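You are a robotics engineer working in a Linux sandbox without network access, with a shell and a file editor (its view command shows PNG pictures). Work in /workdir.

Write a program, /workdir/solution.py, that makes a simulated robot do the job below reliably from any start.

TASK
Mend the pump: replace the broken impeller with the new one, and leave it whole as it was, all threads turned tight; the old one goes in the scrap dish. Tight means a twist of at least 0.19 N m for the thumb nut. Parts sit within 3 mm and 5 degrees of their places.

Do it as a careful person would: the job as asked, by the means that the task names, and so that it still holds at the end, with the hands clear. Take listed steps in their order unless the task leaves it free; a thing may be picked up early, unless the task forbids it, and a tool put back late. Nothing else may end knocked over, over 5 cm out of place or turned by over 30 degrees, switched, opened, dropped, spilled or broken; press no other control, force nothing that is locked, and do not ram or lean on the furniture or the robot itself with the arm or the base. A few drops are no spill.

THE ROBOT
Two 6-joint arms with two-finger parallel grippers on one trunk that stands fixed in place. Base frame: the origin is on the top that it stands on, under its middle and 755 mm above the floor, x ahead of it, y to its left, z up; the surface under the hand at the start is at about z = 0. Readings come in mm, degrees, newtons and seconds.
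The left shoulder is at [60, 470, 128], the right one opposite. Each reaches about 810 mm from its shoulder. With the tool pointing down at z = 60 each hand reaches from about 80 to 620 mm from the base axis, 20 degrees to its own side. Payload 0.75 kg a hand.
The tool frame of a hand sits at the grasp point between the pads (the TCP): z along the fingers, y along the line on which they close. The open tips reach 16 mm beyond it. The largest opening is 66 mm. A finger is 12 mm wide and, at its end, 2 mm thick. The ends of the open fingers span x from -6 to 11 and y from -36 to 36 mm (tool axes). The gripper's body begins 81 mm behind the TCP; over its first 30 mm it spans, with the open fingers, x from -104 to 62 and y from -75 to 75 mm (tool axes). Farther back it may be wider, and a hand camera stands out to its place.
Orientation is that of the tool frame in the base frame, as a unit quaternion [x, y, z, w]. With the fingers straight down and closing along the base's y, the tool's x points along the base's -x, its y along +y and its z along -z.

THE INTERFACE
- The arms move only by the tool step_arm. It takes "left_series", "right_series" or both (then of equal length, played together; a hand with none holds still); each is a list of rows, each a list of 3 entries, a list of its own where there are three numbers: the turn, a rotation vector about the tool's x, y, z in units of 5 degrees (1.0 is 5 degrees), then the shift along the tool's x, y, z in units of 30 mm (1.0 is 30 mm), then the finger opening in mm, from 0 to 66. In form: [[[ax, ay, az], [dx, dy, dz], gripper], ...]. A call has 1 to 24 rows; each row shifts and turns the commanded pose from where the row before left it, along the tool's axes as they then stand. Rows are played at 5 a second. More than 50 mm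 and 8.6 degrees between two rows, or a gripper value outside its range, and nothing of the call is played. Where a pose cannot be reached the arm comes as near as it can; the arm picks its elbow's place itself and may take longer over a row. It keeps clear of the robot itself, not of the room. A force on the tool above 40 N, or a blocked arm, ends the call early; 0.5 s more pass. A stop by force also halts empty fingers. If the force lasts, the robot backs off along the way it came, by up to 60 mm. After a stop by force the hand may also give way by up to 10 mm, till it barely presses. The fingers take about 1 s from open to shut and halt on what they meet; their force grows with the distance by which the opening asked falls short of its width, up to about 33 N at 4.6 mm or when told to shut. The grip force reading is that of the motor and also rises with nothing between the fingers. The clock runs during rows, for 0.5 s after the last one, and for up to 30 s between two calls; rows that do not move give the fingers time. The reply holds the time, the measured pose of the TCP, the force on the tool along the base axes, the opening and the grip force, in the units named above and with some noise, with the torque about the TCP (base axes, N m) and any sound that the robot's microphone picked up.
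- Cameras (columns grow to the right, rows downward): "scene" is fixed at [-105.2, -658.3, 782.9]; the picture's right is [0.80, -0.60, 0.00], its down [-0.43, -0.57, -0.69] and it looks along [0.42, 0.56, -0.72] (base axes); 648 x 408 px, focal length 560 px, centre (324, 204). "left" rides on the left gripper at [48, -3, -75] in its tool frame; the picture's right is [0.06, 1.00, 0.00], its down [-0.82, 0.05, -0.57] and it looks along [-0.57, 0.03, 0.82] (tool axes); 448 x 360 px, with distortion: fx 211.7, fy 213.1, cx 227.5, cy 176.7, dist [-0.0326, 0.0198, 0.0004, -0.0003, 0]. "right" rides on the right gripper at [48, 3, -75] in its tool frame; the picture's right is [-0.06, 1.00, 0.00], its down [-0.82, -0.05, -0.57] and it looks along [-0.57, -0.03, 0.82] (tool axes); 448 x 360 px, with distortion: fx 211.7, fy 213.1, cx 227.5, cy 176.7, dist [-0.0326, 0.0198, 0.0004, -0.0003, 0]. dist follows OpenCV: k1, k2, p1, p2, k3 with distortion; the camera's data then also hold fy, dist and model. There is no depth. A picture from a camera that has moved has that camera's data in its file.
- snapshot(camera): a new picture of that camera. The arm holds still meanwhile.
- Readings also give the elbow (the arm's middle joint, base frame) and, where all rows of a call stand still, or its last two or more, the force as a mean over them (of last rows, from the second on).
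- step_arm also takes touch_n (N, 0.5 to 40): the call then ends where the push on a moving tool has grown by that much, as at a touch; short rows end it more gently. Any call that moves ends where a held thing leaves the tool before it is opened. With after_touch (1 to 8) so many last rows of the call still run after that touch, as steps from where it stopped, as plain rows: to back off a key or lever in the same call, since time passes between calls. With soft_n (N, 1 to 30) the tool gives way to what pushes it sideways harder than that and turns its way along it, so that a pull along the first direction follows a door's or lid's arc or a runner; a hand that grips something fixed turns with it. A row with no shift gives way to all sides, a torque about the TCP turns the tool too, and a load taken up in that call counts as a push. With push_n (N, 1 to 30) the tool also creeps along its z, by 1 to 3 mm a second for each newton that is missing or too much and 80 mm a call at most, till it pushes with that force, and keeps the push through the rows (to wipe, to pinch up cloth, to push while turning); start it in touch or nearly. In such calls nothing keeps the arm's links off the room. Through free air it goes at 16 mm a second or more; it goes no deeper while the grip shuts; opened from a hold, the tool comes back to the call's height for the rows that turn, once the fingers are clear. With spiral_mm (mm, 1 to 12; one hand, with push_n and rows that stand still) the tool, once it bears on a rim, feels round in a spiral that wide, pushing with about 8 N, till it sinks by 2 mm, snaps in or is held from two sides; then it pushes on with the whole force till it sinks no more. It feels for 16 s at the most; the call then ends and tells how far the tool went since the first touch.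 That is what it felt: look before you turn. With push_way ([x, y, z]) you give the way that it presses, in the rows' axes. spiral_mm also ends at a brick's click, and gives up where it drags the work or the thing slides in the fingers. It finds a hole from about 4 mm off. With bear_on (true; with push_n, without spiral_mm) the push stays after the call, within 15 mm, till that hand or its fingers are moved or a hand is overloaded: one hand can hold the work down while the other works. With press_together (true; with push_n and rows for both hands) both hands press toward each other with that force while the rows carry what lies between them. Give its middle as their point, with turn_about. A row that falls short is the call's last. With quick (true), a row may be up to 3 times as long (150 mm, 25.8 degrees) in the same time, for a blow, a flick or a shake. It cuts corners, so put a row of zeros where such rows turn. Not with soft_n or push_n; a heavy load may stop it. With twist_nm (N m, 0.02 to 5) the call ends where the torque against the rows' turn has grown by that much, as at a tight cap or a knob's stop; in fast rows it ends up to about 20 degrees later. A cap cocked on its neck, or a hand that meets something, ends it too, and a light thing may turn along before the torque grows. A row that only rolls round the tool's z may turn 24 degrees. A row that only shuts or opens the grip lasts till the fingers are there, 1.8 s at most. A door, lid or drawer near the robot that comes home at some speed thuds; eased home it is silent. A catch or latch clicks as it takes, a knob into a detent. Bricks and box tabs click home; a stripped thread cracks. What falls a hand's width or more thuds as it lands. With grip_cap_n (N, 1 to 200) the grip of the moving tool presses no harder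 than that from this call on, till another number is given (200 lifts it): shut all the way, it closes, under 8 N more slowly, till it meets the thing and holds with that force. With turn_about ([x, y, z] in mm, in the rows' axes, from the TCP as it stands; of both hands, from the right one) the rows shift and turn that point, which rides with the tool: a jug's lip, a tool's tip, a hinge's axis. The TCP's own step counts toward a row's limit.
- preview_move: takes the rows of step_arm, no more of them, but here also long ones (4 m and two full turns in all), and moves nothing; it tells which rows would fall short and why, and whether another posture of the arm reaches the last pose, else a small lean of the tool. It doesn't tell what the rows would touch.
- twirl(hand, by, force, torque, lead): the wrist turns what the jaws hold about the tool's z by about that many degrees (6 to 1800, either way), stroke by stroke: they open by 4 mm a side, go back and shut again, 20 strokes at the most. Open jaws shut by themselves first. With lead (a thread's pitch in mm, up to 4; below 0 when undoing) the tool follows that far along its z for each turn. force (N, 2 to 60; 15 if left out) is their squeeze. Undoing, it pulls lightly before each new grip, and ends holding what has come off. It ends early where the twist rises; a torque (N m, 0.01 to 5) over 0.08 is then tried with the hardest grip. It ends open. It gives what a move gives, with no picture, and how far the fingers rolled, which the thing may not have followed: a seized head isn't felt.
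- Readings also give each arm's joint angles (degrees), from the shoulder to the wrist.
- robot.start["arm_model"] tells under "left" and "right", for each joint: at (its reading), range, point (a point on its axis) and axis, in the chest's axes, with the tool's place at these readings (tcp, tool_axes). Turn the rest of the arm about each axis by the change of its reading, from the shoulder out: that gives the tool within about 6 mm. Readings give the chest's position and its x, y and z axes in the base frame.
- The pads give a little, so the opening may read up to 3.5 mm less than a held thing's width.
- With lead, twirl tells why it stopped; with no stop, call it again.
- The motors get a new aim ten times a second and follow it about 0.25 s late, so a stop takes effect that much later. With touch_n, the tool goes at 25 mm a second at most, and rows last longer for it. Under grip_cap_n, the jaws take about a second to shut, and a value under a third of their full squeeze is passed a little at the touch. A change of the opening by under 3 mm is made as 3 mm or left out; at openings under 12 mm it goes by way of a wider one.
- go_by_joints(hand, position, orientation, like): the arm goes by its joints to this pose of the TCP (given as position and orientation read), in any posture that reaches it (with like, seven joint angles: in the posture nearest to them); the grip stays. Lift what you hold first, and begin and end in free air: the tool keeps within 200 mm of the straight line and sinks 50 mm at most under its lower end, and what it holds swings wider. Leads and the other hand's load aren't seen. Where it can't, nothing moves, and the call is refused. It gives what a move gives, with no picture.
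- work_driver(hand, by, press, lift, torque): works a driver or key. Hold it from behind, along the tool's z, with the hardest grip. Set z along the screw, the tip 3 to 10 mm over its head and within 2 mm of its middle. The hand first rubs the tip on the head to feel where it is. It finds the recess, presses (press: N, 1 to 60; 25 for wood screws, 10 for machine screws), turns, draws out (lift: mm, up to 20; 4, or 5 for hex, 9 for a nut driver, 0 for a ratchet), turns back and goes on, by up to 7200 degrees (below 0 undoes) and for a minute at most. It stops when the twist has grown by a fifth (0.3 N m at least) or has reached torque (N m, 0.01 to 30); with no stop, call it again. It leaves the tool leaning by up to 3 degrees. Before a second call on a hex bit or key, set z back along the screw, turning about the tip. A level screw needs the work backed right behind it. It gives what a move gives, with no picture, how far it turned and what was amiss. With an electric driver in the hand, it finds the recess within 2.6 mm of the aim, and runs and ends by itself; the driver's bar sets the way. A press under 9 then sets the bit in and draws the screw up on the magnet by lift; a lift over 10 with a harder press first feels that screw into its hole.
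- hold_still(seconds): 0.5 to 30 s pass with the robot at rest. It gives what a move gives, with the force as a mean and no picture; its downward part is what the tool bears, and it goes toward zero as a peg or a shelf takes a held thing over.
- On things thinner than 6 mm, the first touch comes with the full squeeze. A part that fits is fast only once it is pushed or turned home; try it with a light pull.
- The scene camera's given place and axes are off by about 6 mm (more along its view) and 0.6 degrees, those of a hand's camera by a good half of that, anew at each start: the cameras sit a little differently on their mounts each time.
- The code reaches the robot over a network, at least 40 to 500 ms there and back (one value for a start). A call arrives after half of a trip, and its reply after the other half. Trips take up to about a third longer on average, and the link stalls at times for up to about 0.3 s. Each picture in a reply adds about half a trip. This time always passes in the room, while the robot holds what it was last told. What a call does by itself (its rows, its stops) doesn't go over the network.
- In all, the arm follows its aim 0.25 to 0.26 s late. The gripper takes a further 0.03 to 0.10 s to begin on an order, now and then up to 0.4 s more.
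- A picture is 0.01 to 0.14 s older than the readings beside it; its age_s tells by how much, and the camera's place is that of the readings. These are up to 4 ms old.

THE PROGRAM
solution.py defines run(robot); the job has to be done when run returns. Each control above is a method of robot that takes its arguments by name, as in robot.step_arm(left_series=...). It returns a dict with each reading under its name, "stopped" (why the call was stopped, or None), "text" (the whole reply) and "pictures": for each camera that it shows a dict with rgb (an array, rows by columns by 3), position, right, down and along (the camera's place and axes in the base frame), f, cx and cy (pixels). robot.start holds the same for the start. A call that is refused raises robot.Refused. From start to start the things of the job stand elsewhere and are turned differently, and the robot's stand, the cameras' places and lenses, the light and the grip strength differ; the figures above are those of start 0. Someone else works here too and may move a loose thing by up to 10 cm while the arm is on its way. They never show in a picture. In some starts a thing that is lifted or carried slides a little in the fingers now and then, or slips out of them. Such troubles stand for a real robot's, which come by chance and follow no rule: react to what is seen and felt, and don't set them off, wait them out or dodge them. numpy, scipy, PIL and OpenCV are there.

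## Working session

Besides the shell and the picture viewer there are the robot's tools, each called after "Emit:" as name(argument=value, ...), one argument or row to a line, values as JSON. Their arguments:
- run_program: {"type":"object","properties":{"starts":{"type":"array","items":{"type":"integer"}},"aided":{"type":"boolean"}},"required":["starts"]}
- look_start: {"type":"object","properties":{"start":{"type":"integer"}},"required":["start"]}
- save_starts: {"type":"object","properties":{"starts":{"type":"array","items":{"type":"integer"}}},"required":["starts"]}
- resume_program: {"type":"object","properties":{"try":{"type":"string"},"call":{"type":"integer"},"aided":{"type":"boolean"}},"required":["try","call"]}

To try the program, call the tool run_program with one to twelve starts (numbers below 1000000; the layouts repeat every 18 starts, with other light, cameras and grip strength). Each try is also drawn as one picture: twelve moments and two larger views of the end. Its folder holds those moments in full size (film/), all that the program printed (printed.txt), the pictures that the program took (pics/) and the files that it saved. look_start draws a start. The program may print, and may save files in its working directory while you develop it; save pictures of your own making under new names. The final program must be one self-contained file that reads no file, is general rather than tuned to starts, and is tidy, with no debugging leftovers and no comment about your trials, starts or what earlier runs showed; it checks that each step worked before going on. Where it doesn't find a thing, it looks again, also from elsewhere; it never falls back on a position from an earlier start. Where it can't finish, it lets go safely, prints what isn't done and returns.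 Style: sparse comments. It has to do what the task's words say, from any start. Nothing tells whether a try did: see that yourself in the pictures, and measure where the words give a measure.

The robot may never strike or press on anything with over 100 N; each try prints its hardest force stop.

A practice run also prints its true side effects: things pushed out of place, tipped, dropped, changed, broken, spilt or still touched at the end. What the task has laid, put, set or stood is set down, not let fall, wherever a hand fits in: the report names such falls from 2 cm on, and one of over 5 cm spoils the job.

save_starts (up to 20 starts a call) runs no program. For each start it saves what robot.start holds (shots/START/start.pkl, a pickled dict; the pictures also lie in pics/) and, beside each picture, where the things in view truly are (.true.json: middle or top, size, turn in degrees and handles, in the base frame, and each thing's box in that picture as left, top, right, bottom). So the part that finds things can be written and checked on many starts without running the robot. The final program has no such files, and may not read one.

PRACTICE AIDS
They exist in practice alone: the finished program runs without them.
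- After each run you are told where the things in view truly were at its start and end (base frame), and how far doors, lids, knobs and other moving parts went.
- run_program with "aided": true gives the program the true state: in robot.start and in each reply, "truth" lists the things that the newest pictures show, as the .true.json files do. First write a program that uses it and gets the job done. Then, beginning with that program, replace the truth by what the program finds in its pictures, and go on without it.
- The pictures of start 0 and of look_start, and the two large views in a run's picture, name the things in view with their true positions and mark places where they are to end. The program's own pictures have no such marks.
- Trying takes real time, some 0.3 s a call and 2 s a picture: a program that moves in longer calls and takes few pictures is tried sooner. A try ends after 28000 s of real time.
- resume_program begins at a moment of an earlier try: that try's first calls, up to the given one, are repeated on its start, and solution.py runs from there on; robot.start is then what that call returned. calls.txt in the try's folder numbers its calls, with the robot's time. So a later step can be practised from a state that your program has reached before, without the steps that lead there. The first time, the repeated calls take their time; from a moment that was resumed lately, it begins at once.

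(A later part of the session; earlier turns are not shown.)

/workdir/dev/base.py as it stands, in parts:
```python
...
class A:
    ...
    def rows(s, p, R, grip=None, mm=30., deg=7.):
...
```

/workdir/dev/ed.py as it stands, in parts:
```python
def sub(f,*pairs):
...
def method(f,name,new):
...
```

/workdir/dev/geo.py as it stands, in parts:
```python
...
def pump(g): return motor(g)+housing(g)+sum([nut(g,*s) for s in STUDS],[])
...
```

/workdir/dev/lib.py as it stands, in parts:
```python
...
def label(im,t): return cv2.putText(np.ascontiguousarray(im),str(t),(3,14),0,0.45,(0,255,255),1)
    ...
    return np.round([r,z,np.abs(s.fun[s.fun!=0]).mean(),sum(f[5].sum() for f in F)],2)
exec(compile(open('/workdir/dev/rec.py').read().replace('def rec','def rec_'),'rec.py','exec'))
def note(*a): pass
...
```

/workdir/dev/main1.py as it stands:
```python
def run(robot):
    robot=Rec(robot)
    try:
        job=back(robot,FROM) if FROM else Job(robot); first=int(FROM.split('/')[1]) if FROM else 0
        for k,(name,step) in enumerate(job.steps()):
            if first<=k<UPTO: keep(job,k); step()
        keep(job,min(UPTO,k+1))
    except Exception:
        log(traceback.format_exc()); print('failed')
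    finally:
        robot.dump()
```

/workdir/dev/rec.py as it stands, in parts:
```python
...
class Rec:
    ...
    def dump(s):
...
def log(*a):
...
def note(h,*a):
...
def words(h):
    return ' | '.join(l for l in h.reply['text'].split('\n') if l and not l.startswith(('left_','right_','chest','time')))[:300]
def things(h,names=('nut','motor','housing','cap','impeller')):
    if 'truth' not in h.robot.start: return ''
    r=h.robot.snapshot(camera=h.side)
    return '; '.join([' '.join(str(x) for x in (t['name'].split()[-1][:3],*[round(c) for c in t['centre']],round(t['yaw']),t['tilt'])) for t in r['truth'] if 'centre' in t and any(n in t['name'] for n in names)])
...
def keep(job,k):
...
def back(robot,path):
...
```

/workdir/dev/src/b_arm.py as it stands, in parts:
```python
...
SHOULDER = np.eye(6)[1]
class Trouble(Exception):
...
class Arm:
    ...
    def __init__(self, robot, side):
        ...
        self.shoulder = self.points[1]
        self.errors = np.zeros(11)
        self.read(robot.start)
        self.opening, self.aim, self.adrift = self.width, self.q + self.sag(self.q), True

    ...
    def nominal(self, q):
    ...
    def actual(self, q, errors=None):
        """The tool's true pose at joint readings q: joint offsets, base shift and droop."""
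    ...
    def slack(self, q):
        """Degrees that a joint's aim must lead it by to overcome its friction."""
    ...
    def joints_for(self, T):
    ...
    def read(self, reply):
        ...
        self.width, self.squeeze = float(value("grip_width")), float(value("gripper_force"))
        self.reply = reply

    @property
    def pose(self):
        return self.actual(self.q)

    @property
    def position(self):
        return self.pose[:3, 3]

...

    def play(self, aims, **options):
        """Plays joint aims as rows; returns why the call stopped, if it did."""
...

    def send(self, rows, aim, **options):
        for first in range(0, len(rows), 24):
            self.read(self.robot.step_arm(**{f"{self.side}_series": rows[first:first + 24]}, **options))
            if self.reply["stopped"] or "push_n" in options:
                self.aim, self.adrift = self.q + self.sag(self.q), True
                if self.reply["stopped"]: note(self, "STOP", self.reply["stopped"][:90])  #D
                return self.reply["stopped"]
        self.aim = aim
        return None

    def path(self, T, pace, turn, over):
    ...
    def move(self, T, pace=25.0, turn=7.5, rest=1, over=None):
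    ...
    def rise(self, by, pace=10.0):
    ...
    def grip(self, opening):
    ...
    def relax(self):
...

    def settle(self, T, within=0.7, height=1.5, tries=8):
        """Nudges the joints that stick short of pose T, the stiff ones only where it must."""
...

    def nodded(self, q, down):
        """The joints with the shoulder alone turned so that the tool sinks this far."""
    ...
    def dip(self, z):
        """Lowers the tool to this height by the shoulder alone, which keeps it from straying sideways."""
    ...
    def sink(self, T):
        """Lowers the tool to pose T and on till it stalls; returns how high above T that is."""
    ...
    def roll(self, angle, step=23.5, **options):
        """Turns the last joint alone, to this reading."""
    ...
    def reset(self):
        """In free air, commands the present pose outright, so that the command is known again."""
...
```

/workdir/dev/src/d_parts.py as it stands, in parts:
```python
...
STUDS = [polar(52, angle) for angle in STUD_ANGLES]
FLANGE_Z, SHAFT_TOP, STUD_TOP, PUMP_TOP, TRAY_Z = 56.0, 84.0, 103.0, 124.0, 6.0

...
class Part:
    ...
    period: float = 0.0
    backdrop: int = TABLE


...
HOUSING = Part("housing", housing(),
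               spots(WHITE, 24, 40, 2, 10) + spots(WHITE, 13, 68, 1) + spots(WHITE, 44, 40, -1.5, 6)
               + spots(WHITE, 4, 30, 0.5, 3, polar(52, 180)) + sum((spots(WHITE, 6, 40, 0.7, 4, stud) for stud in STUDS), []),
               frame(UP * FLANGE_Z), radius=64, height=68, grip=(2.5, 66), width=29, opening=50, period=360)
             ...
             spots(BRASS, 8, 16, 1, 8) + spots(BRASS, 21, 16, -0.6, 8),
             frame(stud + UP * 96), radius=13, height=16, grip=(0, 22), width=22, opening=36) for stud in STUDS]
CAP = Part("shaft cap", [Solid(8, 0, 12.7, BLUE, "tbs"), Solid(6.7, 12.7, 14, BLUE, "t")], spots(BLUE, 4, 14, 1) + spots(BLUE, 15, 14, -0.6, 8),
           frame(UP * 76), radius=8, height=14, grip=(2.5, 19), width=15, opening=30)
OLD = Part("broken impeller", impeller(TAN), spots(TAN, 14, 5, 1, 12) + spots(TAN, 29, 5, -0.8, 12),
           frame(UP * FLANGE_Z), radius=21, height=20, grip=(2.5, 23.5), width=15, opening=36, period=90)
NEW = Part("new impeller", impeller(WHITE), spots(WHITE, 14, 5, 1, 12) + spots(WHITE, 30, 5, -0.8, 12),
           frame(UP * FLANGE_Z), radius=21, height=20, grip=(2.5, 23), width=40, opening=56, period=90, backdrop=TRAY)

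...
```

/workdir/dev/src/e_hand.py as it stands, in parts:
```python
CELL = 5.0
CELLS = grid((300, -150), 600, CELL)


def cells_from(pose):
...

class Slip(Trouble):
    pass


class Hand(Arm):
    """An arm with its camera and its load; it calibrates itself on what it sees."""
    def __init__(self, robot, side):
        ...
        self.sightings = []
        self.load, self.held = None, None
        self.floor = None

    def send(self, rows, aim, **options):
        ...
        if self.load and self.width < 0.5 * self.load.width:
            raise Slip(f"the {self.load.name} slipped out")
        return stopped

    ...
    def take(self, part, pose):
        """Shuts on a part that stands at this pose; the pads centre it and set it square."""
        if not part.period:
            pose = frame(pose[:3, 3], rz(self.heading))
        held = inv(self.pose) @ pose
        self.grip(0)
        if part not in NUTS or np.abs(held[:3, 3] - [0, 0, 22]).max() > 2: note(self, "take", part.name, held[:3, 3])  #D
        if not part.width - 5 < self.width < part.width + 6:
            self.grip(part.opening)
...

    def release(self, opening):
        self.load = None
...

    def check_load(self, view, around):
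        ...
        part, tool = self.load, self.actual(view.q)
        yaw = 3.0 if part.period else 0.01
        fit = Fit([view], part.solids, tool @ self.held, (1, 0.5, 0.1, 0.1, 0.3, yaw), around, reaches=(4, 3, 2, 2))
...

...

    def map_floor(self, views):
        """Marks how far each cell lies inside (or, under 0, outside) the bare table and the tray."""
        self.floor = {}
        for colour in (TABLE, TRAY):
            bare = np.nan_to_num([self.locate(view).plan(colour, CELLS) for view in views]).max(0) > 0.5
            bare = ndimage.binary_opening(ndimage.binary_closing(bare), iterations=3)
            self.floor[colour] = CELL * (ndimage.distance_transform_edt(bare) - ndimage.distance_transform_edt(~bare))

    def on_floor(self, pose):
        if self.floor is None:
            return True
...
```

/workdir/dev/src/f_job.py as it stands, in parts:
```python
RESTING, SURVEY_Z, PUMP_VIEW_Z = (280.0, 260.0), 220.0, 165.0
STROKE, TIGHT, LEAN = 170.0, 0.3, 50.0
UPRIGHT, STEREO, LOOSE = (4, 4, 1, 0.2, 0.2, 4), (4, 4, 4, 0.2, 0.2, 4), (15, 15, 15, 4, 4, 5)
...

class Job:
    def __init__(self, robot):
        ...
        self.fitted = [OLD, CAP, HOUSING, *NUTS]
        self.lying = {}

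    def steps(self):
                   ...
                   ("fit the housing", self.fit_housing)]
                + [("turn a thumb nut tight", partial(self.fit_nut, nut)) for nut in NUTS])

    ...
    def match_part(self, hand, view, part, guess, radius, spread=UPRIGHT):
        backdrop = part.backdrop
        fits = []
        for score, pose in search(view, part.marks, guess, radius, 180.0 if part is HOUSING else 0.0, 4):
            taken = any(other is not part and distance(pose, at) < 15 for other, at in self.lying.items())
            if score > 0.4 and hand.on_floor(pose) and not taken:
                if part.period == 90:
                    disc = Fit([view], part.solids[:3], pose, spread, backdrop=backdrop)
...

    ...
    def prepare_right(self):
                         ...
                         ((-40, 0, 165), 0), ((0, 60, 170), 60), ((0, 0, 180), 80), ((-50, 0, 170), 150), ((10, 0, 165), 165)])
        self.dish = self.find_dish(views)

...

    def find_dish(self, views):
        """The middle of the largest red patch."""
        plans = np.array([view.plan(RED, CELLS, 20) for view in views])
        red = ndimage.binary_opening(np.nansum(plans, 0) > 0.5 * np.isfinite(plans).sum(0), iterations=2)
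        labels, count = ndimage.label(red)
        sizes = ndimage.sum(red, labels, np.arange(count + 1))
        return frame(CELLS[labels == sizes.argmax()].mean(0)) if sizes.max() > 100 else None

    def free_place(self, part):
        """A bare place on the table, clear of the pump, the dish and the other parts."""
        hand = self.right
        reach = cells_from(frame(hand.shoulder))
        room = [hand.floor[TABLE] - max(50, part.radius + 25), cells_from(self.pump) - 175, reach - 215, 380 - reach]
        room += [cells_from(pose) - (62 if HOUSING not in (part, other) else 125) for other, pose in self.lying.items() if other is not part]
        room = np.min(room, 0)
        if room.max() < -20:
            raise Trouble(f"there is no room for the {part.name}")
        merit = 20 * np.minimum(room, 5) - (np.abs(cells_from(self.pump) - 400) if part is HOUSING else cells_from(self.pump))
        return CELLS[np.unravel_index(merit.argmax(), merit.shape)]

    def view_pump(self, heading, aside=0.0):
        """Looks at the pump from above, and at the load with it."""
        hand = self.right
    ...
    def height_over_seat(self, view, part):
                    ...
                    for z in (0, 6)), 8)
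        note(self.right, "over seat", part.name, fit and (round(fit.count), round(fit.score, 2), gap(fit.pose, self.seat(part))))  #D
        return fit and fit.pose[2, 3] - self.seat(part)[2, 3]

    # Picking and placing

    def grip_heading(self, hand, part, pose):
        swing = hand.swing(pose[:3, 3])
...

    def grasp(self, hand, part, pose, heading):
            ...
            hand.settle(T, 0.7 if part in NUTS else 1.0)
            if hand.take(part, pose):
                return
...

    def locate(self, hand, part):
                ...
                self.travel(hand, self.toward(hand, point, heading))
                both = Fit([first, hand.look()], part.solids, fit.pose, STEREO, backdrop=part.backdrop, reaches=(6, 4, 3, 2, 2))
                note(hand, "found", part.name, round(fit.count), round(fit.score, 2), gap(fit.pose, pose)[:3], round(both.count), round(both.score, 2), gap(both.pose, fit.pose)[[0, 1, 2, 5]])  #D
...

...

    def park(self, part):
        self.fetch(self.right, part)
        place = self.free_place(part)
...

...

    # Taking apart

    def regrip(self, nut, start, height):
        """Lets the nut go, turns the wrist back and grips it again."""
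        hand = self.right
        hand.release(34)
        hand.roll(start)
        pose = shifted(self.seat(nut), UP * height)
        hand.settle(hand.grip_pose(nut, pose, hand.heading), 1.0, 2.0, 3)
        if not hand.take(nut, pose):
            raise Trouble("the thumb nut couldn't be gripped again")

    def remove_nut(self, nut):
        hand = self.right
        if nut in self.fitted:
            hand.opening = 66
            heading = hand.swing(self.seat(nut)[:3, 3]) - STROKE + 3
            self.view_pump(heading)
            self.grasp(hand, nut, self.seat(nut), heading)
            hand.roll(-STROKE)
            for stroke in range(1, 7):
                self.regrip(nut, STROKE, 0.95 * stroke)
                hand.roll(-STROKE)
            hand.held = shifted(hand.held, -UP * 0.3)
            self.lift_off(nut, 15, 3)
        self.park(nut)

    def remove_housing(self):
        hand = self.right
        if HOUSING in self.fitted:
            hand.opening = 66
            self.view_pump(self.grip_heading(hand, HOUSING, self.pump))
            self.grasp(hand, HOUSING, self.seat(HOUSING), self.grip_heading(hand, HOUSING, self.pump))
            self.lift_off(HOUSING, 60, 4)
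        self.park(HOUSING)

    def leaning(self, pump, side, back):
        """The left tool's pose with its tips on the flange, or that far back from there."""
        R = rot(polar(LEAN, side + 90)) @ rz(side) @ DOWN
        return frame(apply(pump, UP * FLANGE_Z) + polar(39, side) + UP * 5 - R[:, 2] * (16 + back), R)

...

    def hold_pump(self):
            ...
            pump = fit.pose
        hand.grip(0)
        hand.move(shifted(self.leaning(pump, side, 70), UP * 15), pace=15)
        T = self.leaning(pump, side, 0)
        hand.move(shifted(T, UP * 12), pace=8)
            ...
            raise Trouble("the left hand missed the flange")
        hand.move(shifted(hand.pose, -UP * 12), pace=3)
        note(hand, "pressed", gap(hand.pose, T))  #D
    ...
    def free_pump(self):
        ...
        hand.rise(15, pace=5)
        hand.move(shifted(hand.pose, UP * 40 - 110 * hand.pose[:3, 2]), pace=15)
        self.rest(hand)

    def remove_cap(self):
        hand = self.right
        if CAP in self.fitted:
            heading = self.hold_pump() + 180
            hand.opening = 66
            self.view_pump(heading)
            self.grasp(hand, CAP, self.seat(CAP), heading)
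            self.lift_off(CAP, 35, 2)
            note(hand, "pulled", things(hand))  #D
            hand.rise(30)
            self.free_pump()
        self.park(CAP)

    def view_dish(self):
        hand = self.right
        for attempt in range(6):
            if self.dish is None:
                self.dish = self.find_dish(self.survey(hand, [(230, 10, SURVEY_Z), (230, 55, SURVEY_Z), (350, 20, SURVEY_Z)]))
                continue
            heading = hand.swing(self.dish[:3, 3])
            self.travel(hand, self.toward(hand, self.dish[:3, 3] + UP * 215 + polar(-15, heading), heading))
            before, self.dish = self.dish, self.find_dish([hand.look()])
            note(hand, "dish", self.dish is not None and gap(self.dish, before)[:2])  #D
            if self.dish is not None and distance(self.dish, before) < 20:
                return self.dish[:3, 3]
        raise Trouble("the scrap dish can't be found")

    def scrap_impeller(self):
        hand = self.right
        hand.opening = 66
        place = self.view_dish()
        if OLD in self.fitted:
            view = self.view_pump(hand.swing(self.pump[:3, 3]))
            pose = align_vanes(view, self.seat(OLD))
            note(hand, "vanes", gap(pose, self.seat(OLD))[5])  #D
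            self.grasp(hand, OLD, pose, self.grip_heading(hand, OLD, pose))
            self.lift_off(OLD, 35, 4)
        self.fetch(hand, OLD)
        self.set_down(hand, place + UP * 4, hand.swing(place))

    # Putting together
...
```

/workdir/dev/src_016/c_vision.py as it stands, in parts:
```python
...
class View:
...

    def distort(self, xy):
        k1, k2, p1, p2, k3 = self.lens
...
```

```bash
cd /workdir/dev; python3 - <<'E'
from ed import *
method('b_arm.py','send','''    def send(self, rows, aim, **options):
        for first in range(0, len(rows), 24):
            self.read(self.robot.step_arm(**{f"{self.side}_series": rows[first:first + 24]}, **options))
            if self.reply["stopped"]:
                self.aim, self.adrift = self.q, True
                note(self, "STOP", self.reply["stopped"][:90])  #D
                return self.reply["stopped"]
        self.aim = aim
        return None
''')
sub('b_arm.py','''    def settle(self''','''    def push(self, force, **options):
        if not self.play([self.aim] * 6, push_n=force, **options):
            self.aim, self.adrift = self.nodded(self.q + SHOULDER * self.slack(self.q), force / 2), True

    def settle(self''',
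'''        self.reply = reply
''','''        self.snapped |= "snap" in reply["text"].partition("heard:")[2]
        self.reply = reply
''','''        self.errors = np.zeros(11)
''','''        self.errors, self.snapped = np.zeros(11), False
''','''    @property
    def heading(self):''','''    @property
    def twist(self):
        return -self.torque @ self.nominal(self.q)[:3, 2]

    @property
    def heading(self):''')
sub('d_parts.py','''    backdrop: int = TABLE
''','''    phase: float = 0.0
''',', backdrop=TRAY','','width=22, opening=36)','width=22, opening=36, period=45, phase=22.5)','width=15, opening=36, period=90','width=15, opening=36, period=90, phase=45',
'TRAY_Z = 56.0, 84.0, 103.0, 124.0, 6.0','TRAY_Z, DISH_Z = 56.0, 84.0, 103.0, 124.0, 6.0, 4.0')
sub('c_vision.py','''    def distort(self''','''    def backdrop(self, pose, radius):
        """The colour that prevails around a place."""
        ring = np.array([pose[:3, 3] + polar(radius + 5, angle) for angle in range(0, 360, 15)])
        return max((TABLE, TRAY, RED, BLACK, WHITE), key=lambda colour: np.nansum(self.plan(colour, ring)))

    def distort(self''')
sub('e_hand.py','''        self.load, self.held = None, None
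''','''        self.load, self.held, self.lost = None, None, None
''','''            raise Slip(f"the {self.load.name} slipped out")
''','''            self.lost, self.load = self.load, None
            raise Trouble(f"the {self.lost.name} slipped out")
''','''class Slip(Trouble):
    pass


''','','''        if not part.period:
            pose = frame(pose[:3, 3], rz(self.heading))
''','''        if part.period < 90:
            pose = frame(pose[:3, 3], rz(self.heading - part.phase))
''','''    def release(self''','''    def take_flats(self, nut, pose):
        """Shuts on a nut's flats; a grip on its corners is wider, and would let it roll aside."""
        for turn in (15, 15, 22.5, 15, 15):
            if not self.take(nut, pose):
                return False
            if self.width < FLATS:
                return True
            note(self, "corners")  #D
            self.release(32)
            self.roll(self.q[5] - np.copysign(turn, self.q[5]))
        return self.take(nut, pose)

    def release(self''','yaw = 3.0 if part.period else 0.01','yaw = 3.0 if part.period >= 90 else 0.01',
'''        if not part.width - 5 < self.width < part.width + 6:''','''        if not part.width - 3 < self.width < part.width + 4:''')
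sub('e_hand.py','CELLS = grid((300, -150), 600, CELL)\n','CELLS = grid((300, -150), 600, CELL)\nFLATS = 22.85\n')
method('e_hand.py','map_floor','''    def map_floor(self, views):
        """Marks how far each cell lies inside (or, under 0, outside) the bare table and the tray."""
        table = np.array([self.locate(view).plan(TABLE, CELLS) for view in views])
        tray = np.array([view.plan(TRAY, CELLS, 16) for view in views])
        self.floor = {}
        for colour, bare in ((TABLE, (table > 0.5).any(0)), (TRAY, np.nansum(tray, 0) > 0.5 * np.isfinite(tray).sum(0))):
            bare = ndimage.binary_opening(ndimage.binary_closing(bare), iterations=3)
            bare = ndimage.binary_fill_holes(bare) if colour == TRAY else bare
            self.floor[colour] = CELL * (ndimage.distance_transform_edt(bare) - ndimage.distance_transform_edt(~bare))
''')
s=open('src/f_job.py').read()
a=s.index('    # Taking apart'); b=s.index('    def leaning')
s=s[:a]+'''    # Taking apart

    def regrip(self, nut, back, height):
        """Lets the nut go, turns the wrist back by a whole number of flats and grips it again."""
        hand = self.right
        hand.release(34)
        hand.roll(hand.q[5] + back)
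        pose = shifted(self.seat(nut), UP * height)
        hand.settle(hand.grip_pose(nut, pose, hand.heading), 1.0, 2.0, 4)
        if not hand.take_flats(nut, pose):
            raise Trouble("the thumb nut couldn't be gripped again")

    def grasp_fitted(self, part, heading):
        """Grips a part where it sits on the pump; returns how high above its seat that is."""
        hand = self.right
        hand.opening = 66
        height = self.inspect(part, heading)
        pose = shifted(self.seat(part), UP * (height if part in NUTS else 0.0))
        if part is OLD:
            pose = align_vanes(hand.look(), pose)
        self.grasp(hand, part, pose, heading if part is CAP else self.grip_heading(hand, part, pose, heading))
        return height

    def remove_nut(self, nut):
        hand = self.right
        if nut in self.fitted:
            height = self.grasp_fitted(nut, hand.swing(self.seat(nut)[:3, 3]) - 10)
            height = 0.0 if height < 1 else height - 0.5
            while True:
                height += (hand.q[5] + STROKE) / 360
                hand.roll(-STROKE)
                if height > THREAD + 0.3:
                    break
                self.regrip(nut, BACK, height)
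            hand.held = shifted(hand.held, -UP * 0.3)
            self.lift_off(nut, 15, 3)
        self.park(nut)

    def remove_housing(self):
        if HOUSING in self.fitted:
            self.grasp_fitted(HOUSING, self.grip_heading(self.right, HOUSING, self.pump))
            self.lift_off(HOUSING, 60, 4)
        self.park(HOUSING)

'''+s[b:]
a=s.index('    def remove_cap'); 
s=s[:a]+'''    def remove_cap(self):
        if CAP in self.fitted:
            self.grasp_fitted(CAP, self.hold_pump() + 180)
            self.lift_off(CAP, 35, 2)
            self.right.rise(30)
            self.free_pump()
        self.park(CAP)

    def view_dish(self):
        hand = self.right
        for _ in range(6):
            if self.dish is None:
                self.dish = self.find_dish(self.survey(hand, [(230, 10, SURVEY_Z), (230, 55, SURVEY_Z), (350, 20, SURVEY_Z)]))
                continue
            point, views = self.dish[:3, 3] + UP * 190, []
            for turn in (-90, 90)[::1 if hand.q[5] > 0 else -1]:
                self.travel(hand, self.toward(hand, point, hand.swing(point) + turn))
                views.append(hand.look())
            before, self.dish = self.dish, self.find_dish(views)
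            note(hand, "dish", self.dish is not None and gap(self.dish, before)[:2])  #D
            if self.dish is not None and distance(self.dish, before) < 25:
                return self.dish[:3, 3]
        raise Trouble("the scrap dish can't be found")

    def check_scrap(self):
        hand = self.right
        hand.opening = 66
        self.view_dish()
        if distance(self.locate(hand, OLD), self.dish) > 32:
            raise Trouble("the broken impeller isn't in the dish")

    def scrap_impeller(self):
        hand = self.right
        if OLD in self.fitted:
            self.grasp_fitted(OLD, hand.swing(self.pump[:3, 3]))
            self.lift_off(OLD, 35, 4)
        self.fetch(hand, OLD)
        place = self.view_dish()
        self.set_down(hand, place + UP * DISH_Z, hand.swing(place))
        self.check_scrap()

    # Putting together

    def relay_impeller(self):
        """The left hand moves the new impeller to the tray's corner that the right one reaches."""
        hand = self.left
        room = np.minimum(hand.floor[TRAY] - 47, cells_from(self.pump) - 150)
        merit = 20 * np.minimum(room, 0) - cells_from(frame(self.right.shoulder))
        place = CELLS[np.unravel_index(merit.argmax(), merit.shape)] + UP * TRAY_Z
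        note(hand, "relay", place, merit.max())  #D
        self.rest(self.right)
        self.fetch(hand, NEW)
        self.set_down(hand, place, self.right.swing(place) + 180)
        self.rest(hand)

    def engage(self, part, mouth, heading, depth):
        """Feels the load onto its pin, which it meets with its foot at the mouth's height."""
        hand = self.right
        for offset in OFFSETS:
            foot = shifted(self.seat(part), UP * (mouth - part.seat[2, 3]))  #D
            T = self.pose_for(hand, self.seat(part)[:3, 3] + UP * (mouth - part.seat[2, 3]) + offset, heading)
            if hand.position[2] > T[2, 3] + 15:
                self.travel(hand, shifted(T, UP * 15))
            above = hand.actual(hand.nodded(hand.joints_for(T), -4.0))
            hand.move(above, pace=3)
            hand.settle(above, 0.45)
            hand.dip(T[2, 3] - max(depth, 0) - 4.5)
            note(hand, "dipped", offset[:2], gap(hand.pose @ hand.held, foot)[:5])  #D
            if hand.position[2] >= T[2, 3] - depth:
                hand.push(8, spiral_mm=3)
                note(hand, "spiral", gap(hand.pose @ hand.held, foot)[:5], words(hand))  #D
            if hand.position[2] < T[2, 3] - depth:
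                return
            hand.rise(10, pace=3)
            hand.reset()
        raise Trouble(f"the {part.name} doesn't go on")

    def let_go_on_pump(self, part, opening):
        hand = self.right
        hand.relax()
        hand.release(opening)
        hand.rise(40)
        hand.opening = 66
        return self.inspect(part, hand.heading)

    def slide_home(self, part, opening):
        hand = self.right
        hand.sink(self.pose_for(hand, self.seat(part)[:3, 3], hand.heading))
        self.fitted.append(part)
        if self.let_go_on_pump(part, opening) > 2.8:
            raise Trouble(f"the {part.name} isn't down on its seat")

    def square_heading(self):
        swing = self.right.swing(self.pump[:3, 3])
        return swing + wrap(bearing(self.pump[:2, 0]) - swing, 180)

    def fit_impeller(self):
        self.fetch(self.right, NEW)
        self.view_pump(self.square_heading())
        self.engage(NEW, SHAFT_TOP, self.square_heading(), 3.0)
        self.slide_home(NEW, 48)

    def fit_cap(self):
        hand = self.right
        if CAP not in self.fitted:
            self.fetch(hand, CAP)
            self.view_pump(self.square_heading())
            hand.snapped = False
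            self.engage(CAP, SHAFT_TOP, self.square_heading(), -3.0)
            for force in (10, 16, 22):
                hand.push(force)
                note(hand, "pushed", force, gap(hand.pose @ hand.held, self.seat(CAP))[:5], hand.snapped)  #D
                if hand.snapped:
                    break
            self.fitted.append(CAP)
            if self.let_go_on_pump(CAP, CAP.opening) < 1.5 and hand.snapped:
                return
        self.press_cap()

    def press_cap(self):
        """Presses the cap home with the shut fingertips."""
        hand = self.right
        hand.opening = 66
        top = self.inspect(CAP, self.square_heading()) + CAP.height
        T = hand_pose(self.seat(CAP)[:3, 3] + polar(3.5, hand.heading) + UP * (top + 17), hand.heading)
        hand.grip(0)
        self.travel(hand, shifted(T, UP * 12))
        hand.settle(shifted(T, UP * 6), 1.0, 3.0)
        hand.sink(T)
        hand.push(28)
        if self.let_go_on_pump(CAP, 0) > 1.5:
            raise Trouble("the shaft cap isn't home")

    def fit_housing(self):
        hand = self.right
        self.fetch(hand, HOUSING)
        self.view_pump(self.grip_heading(hand, HOUSING, self.pump), aside=75)
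        heading = bearing(self.pump[:2, 0]) - bearing((DOWN @ hand.held[:3, :3])[:2, 0])
        self.engage(HOUSING, STUD_TOP - 2, heading, 3.5)
        self.slide_home(HOUSING, HOUSING.opening)

    def start_nut(self, nut):
        """Sets a nut on its stud and gives it the first turn."""
        hand = self.right
        self.fetch(hand, nut)
        heading = hand.swing(self.seat(nut)[:3, 3]) + STROKE - 3
        self.view_pump(heading)
        self.engage(nut, STUD_TOP, heading, -3.0)
        self.fitted.append(nut)
        before = hand.position[2]
        hand.roll(STROKE)
        note(hand, "started", hand.position[2] - before, gap(hand.pose @ hand.held, self.seat(nut))[:3])  #D
        if apply(hand.pose, hand.held[:3, 3])[2] < self.seat(nut)[2, 3] + THREAD - 3.2:
            hand.roll(-STROKE)
            self.lift_off(nut, 15, 3)
            raise Trouble("the thumb nut missed its thread")
        hand.relax()
        hand.release(34)
        hand.rise(40)

    def fit_nut(self, nut):
        hand = self.right
        if nut not in self.fitted:
            self.start_nut(nut)
        hand.opening = 66
        heading = hand.heading + BACK * (hand.q[5] > 140)
        height = self.inspect(nut, heading)
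        self.grasp(hand, nut, shifted(self.seat(nut), UP * height), heading)
        for _ in range(9):
            if height > THREAD:
                hand.dip(hand.position[2] - 3)
            turn = (STROKE - hand.q[5]) / 360
            if hand.roll(STROKE, 23.5 if height - turn > 0.7 else 8.0, twist_nm=0.1):
                break
            height = max(height - turn, 0.0)
            self.regrip(nut, -BACK, height)
        note(hand, "down", height, hand.q[5])  #D
        tight = self.tighten(nut)
        if self.let_go_on_pump(nut, 34) > 1.0 or not tight:
            raise Trouble("the thumb nut isn't tight")

    def tighten(self, nut):
        """Turns on in small steps till the wrist's twist has been high enough twice running."""
        hand = self.right
        if hand.q[5] > 110:
            hand.relax()
            self.regrip(nut, -90, 0.0)
        twists = [0.0]
        while len(twists) < 24 and min(twists[-2:]) < TIGHT:
            hand.roll(hand.aim[5] + (2.5 if twists[-1] < TIGHT else 0.7))
            twists.append(hand.twist)
        note(hand, "twists", np.array(twists[1:]))  #D
        return min(twists[-2:]) >= TIGHT

    # Ending

    def check_all(self):
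        self.check_scrap()
        self.right.opening = 66
        for part in (HOUSING, *NUTS):
            if self.inspect(part, self.right.swing(self.pump[:3, 3])) > 1.5:
                raise Trouble(f"the {part.name} isn't down on its seat")

    def recover(self):
        """Brings the hands into free air, and notes where a lost part was last."""
        for hand in (self.right, self.left):
            if hand.lost and hand.lost not in self.fitted:
                self.lying[hand.lost] = frame(hand.position * [1, 1, 0], rz(bearing((hand.pose @ hand.held)[:2, 0])))
                note(hand, "LOST", hand.position, things(hand, scene=True))  #D
            hand.lost = None
            if hand is self.left and self.holding:
                self.free_pump()
            elif hand.position[2] < PUMP_VIEW_Z - 10:
                hand.relax()
                if hand.load is None or hand.load in self.fitted:
                    hand.release(max(hand.width + 8, 34))
                hand.rise(45, pace=5)

    def withdraw(self):
        for hand in (self.right, self.left):
            if hand.load:
                place = self.free_place(hand.load) if hand is self.right else self.tray_place()
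                self.set_down(hand, place, hand.swing(place))
            self.rest(hand)
'''
open('src/f_job.py','w').write(s)
sub('f_job.py','STROKE, TIGHT, LEAN = 170.0, 0.3, 50.0','STROKE, BACK, THREAD, TIGHT, LEAN = 170.0, 315.0, 6.0, 0.36, 50.0',
'''        room = np.minimum(hand.floor[TRAY] - 47, cells_from(self.pump) - 150)
        merit = 20 * np.minimum(room, 0) - cells_from(frame(self.right.shoulder))
        place = CELLS[np.unravel_index(merit.argmax(), merit.shape)] + UP * TRAY_Z
        note(hand, "relay", place, merit.max())  #D
''','''        place = self.tray_place()
        note(hand, "relay", place)  #D
''',
'''        self.lying = {}
''','''        self.lying, self.holding = {}, False
''',
'''partial(self.fit_nut, nut)) for nut in NUTS])''','''partial(self.fit_nut, nut)) for nut in NUTS] + [("check the work", self.check_all)])''',
'''        backdrop = part.backdrop
''','','''            if score > 0.4 and hand.on_floor(pose) and not taken:
''','''            if score > 0.4 and (hand.on_floor(pose) or self.in_dish(pose)) and not taken:
                backdrop = view.backdrop(pose, part.radius)
''','backdrop=part.backdrop, reaches','backdrop=first.backdrop(fit.pose, part.radius), reaches',
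'''        hand.grip(0)
        hand.move(shifted(self.leaning(pump, side, 70)''','''        hand.grip(0)
        self.holding = True
        hand.move(shifted(self.leaning(pump, side, 70)''',
'''        hand.move(shifted(hand.pose, UP * 40 - 110 * hand.pose[:3, 2]), pace=15)
''','''        hand.move(shifted(hand.pose, UP * 40 - 110 * hand.pose[:3, 2]), pace=15)
        self.holding = False
''','hand.move(shifted(hand.pose, -UP * 12), pace=3)','hand.move(shifted(hand.pose, -UP * 16), pace=3)',
'''            if hand.take(part, pose):''','''            if (hand.take_flats if part in NUTS else hand.take)(part, pose):''',
'''    def park(self, part):
''','''    def park(self, part):
''')
method('f_job.py','find_dish','''    def find_dish(self, views):
        """The middle of the largest red patch."""
        red = ndimage.binary_opening(np.any([view.plan(RED, CELLS, 20) > 0.5 for view in views], 0), iterations=2)
        labels, count = ndimage.label(ndimage.binary_fill_holes(red))
        sizes = ndimage.sum(red, labels, np.arange(count + 1))
        if sizes.max() < 200:
            return None
        middle = cv2.minAreaRect(CELLS[labels == sizes.argmax()][:, :2].astype(np.float32))[0]
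        return frame((*middle, 0))

    def in_dish(self, pose):
        return self.dish is not None and distance(pose, self.dish) < 70
''')
method('f_job.py','free_place','''    def free_place(self, part):
        """A bare place on the table ahead of the right shoulder, clear of the pump, the dish and the other parts."""
        hand, size = self.right, max(part.radius, 25)
        reach = cells_from(frame(hand.shoulder))
        room = [hand.floor[TABLE] - 25 - size, cells_from(self.pump) - 195, reach - 235, 345 - reach, CELLS[..., 0] - 240]
        room += [cells_from(pose) - (62 if HOUSING not in (part, other) else 125) for other, pose in self.lying.items() if other is not part]
        if self.dish is not None:
            room.append(cells_from(self.dish) - 110 - size)
        return roomiest(np.min(room, 0), self.pump)

    def tray_place(self):
        room = np.minimum(self.left.floor[TRAY] - 47, cells_from(self.pump) - 150)
        return roomiest(room, frame(self.right.shoulder)) + UP * TRAY_Z
''')
sub('f_job.py','''class Job:''','''def roomiest(room, near):
    """The cell nearest to a pose among those that have room, or the most of it."""
    if room.max() < -20:
        raise Trouble("there is no room to put a part down")
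    return CELLS[np.unravel_index((20 * np.minimum(room, 0) - cells_from(near)).argmax(), room.shape)]


class Job:''','''    # Picking and placing
''','''    def inspect(self, part, heading):
        """Measures how high a fitted part is above its seat; one that is gone is taken to lie nearby."""
        for turn in (0, 60, -120):
            height = self.height_over_seat(self.view_pump(heading + turn), part)
            if height is not None:
                return height
        self.fitted.remove(part)
        self.lying[part] = frame(self.seat(part)[:3, 3] * [1, 1, 0])
        raise Trouble(f"the {part.name} isn't on the pump")

    # Picking and placing
''','''fit and (round(fit.count), round(fit.score, 2), gap(fit.pose, self.seat(part))))''','''*((round(fit.count), fit.score, gap(fit.pose, self.seat(part))[2]) if fit else ()))''')
method('f_job.py','grip_heading','''    def grip_heading(self, hand, part, pose, near=None):
        near = hand.swing(pose[:3, 3]) if near is None else near
        if part is HOUSING:
            return bearing(pose[:2, 0]) + 180 * (abs(wrap(bearing(self.pump[:2, 0]) - hand.swing(self.pump[:3, 3]))) > 150)
        return near + wrap(bearing(pose[:2, 0]) + part.phase - near, part.period) if part.period else near
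''')
E
cat > src/g_run.py <<'E'


def attempt(job, step, tries):
    """Runs a step till it works; says whether it did."""
    for _ in range(tries):
        try:
            step()
            return True
        except (Trouble, job.right.robot.Refused) as trouble:
            print(f"Trouble: {trouble}")
            note(job.right, "TROUBLE", trouble)  #D
        with suppress(Trouble, job.right.robot.Refused):
            job.recover()
    return False


def run(robot):
    job = Job(robot)
    left = job.steps()
    while left and attempt(job, left[0][1], 5):
        left.pop(0)
    attempt(job, job.withdraw, 3)
    print("Not done: " + "; ".join(name for name, _ in left) if left else "The pump is mended.")
E
sed -i '1i from contextlib import suppress' src/a_math.py
python3 - <<'E'
s=open('/workdir/dev/rec.py').read()
s=s.replace("def things(h,names=('nut','motor','housing','cap','impeller')):","def things(h,names=('nut','motor','housing','cap','impeller'),scene=False):").replace("r=h.robot.snapshot(camera=h.side)","r=h.robot.snapshot(camera='scene' if scene else h.side)")
open('/workdir/dev/rec.py','w').write(s)
open('/workdir/dev/main1.py','w').write('''def run(robot):
    robot=Rec(robot)
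    try:
        job=back(robot,FROM) if FROM else Job(robot); first=int(FROM.split('/')[1]) if FROM else 0
        for k,(name,step) in enumerate(job.steps()):
            if first<=k<UPTO:
                keep(job,k)
                if not attempt(job,step,4): log('GAVE UP',name); break
        else:
            keep(job,min(UPTO,k+1)); log('DONE')
        attempt(job,job.withdraw,3); log('tally',np.bincount(job.right.tally))
    except Exception:
        log(traceback.format_exc()); print('failed')
    finally:
        robot.dump()
''')
E
./mk.sh; grep -n "def pose_for" -A22 src/f_job.py | head -60
```

```text
319:    def pose_for(self, hand, position, heading):
320-        """The tool's pose that has the load upright at this position."""
321-        turn = bearing((DOWN @ hand.held[:3, :3])[:2, 0])
322-        return frame(position, rz(heading + turn)) @ inv(hand.held)
323-
324-    def set_down(self, hand, position, heading):
325-        part = hand.load
326-        self.travel(hand, self.pose_for(hand, position + UP * 45, heading))
327-        hand.check_load(hand.look(), [])
328-        height = hand.sink(self.pose_for(hand, position, heading))
329-        if height > 8:
330-            hand.rise(45)
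331-            raise Trouble(f"something is in the way of the {part.name}")
332-        hand.relax()
333-        self.lying[part] = frame([*apply(hand.pose, hand.held[:3, 3])[:2], position[2]], rz(bearing((hand.pose @ hand.held)[:2, 0])))
334-        hand.release(part.opening)
335-        hand.rise(45)
336-
337-    def park(self, part):
338-        self.fetch(self.right, part)
339-        place = self.free_place(part)
340-        note(self.right, "park", part.name, place)  #D
341-        self.set_down(self.right, place, self.right.swing(place) - 20)
```

```bash
cd /workdir; ls; cd dev; ls; wc -l src/*.py; cat mk.sh main1.py rec.py
```

```text
__pycache__
dev
pics
runs
shots
solution.py
start0
ba.py
base.py
common.py
ed.py
exp1.py
exp10.py
exp2.py
exp3.py
exp4.py
exp5.py
exp6.py
exp7.py
exp8.py
exp9.py
geo.py
kin.py
lib.py
main1.py
mk.sh
mont.py
rec.py
src
src_016
t1.py
t10.py
t11.py
t12.py
t13.py
t14.pkl
t14.py
t15.py
t16.py
t17.py
t18.py
t19.py
t2.py
t20.py
t21.py
t22.py
t23.py
t24.py
t25.py
t26.py
t27.py
t28.py
t29.py
t3.pkl
t3.py
t30.py
t4.py
t5.pkl
t5.py
t6.py
t7.py
t8.py
t9.py
vis.py
   77 src/a_math.py
  229 src/b_arm.py
  281 src/c_vision.py
   86 src/d_parts.py
  159 src/e_hand.py
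  659 src/f_job.py
   23 src/g_run.py
 1514 total
#!/bin/bash
# mk.sh [upto] [run/checkpoint]
cd /workdir/dev; (cat src/[a-y]_*.py rec.py; echo "UPTO=${1:-99}; FROM='$2'"; cat ${MAIN:-main1.py}) > ../solution.py; python3 -m py_compile ../solution.py
def run(robot):
    robot=Rec(robot)
    try:
        job=back(robot,FROM) if FROM else Job(robot); first=int(FROM.split('/')[1]) if FROM else 0
        for k,(name,step) in enumerate(job.steps()):
            if first<=k<UPTO:
                keep(job,k)
                if not attempt(job,step,4): log('GAVE UP',name); break
        else:
            keep(job,min(UPTO,k+1)); log('DONE')
        attempt(job,job.withdraw,3); log('tally',np.bincount(job.right.tally))
    except Exception:
        log(traceback.format_exc()); print('failed')
    finally:
        robot.dump()
import re, pickle, traceback, time, builtins
np.set_printoptions(precision=2, suppress=True, linewidth=300, legacy='1.25')
class Rec:
    def __init__(s, robot):
        s._r=robot; s.start=robot.start; s.Refused=robot.Refused; s.log=[('start',{},dict(robot.start))]; s.base=0
    def __getattr__(s,name):
        f=getattr(s._r,name)
        def g(**kw):
            r=f(**kw); s.log.append((name,kw,dict(r))); return r
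        return g
    def dump(s):
        pickle.dump(s.log,open('rec.pkl','wb'))
    def n(s): return s.base+len(s.log)-1
def log(*a):
    open('log.txt','a').write(re.sub(r' +',' ',' '.join(str(x) for x in a)).replace('[ ','[').replace(' ]',']').replace('-0. ','0 ').replace('0. ','0 ')+'\n')
def note(h,*a):
    log(h.robot.n(),round(h.reply['time']),h.side[0],*[round(x,2) if isinstance(x,float) else x for x in a],f'|Fz {h.force[2]:.0f} Tz {h.torque[2]} w {h.width}')
def words(h):
    return ' | '.join(l for l in h.reply['text'].split('\n') if l and not l.startswith(('left_','right_','chest','time')))[:300]
def things(h,names=('nut','motor','housing','cap','impeller'),scene=False):
    if 'truth' not in h.robot.start: return ''
    r=h.robot.snapshot(camera='scene' if scene else h.side)
    return '; '.join([' '.join(str(x) for x in (t['name'].split()[-1][:3],*[round(c) for c in t['centre']],round(t['yaw']),t['tilt'])) for t in r['truth'] if 'centre' in t and any(n in t['name'] for n in names)])
class Keeper(pickle.Pickler):
    def persistent_id(s,o):
        if isinstance(o,Rec): return 'robot'
        if isinstance(o,Part): return [k for k,p in enumerate([OLD,NEW,CAP,HOUSING,*NUTS]) if p is o][0]
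        if isinstance(o,type) and o.__name__ in ('Job','Hand','View'): return o.__name__
class Loader(pickle.Unpickler):
    def persistent_load(s,k):
        return s.robot if k=='robot' else [OLD,NEW,CAP,HOUSING,*NUTS][k] if isinstance(k,int) else globals()[k]
def keep(job,k):
    robot=job.right.robot
    Keeper(open(f'{k}.ck','wb')).dump((robot.n(),job)); log('=== CHECKPOINT',k,'call',robot.n(),'time',max(job.right.reply['time'],job.left.reply['time']),job.steps()[k][0] if k<len(job.steps()) else 'end')
def back(robot,path):
    l=Loader(open('/workdir/runs/'+path+'.ck','rb')); l.robot=robot; n,job=l.load(); robot.base=n
    return job
```

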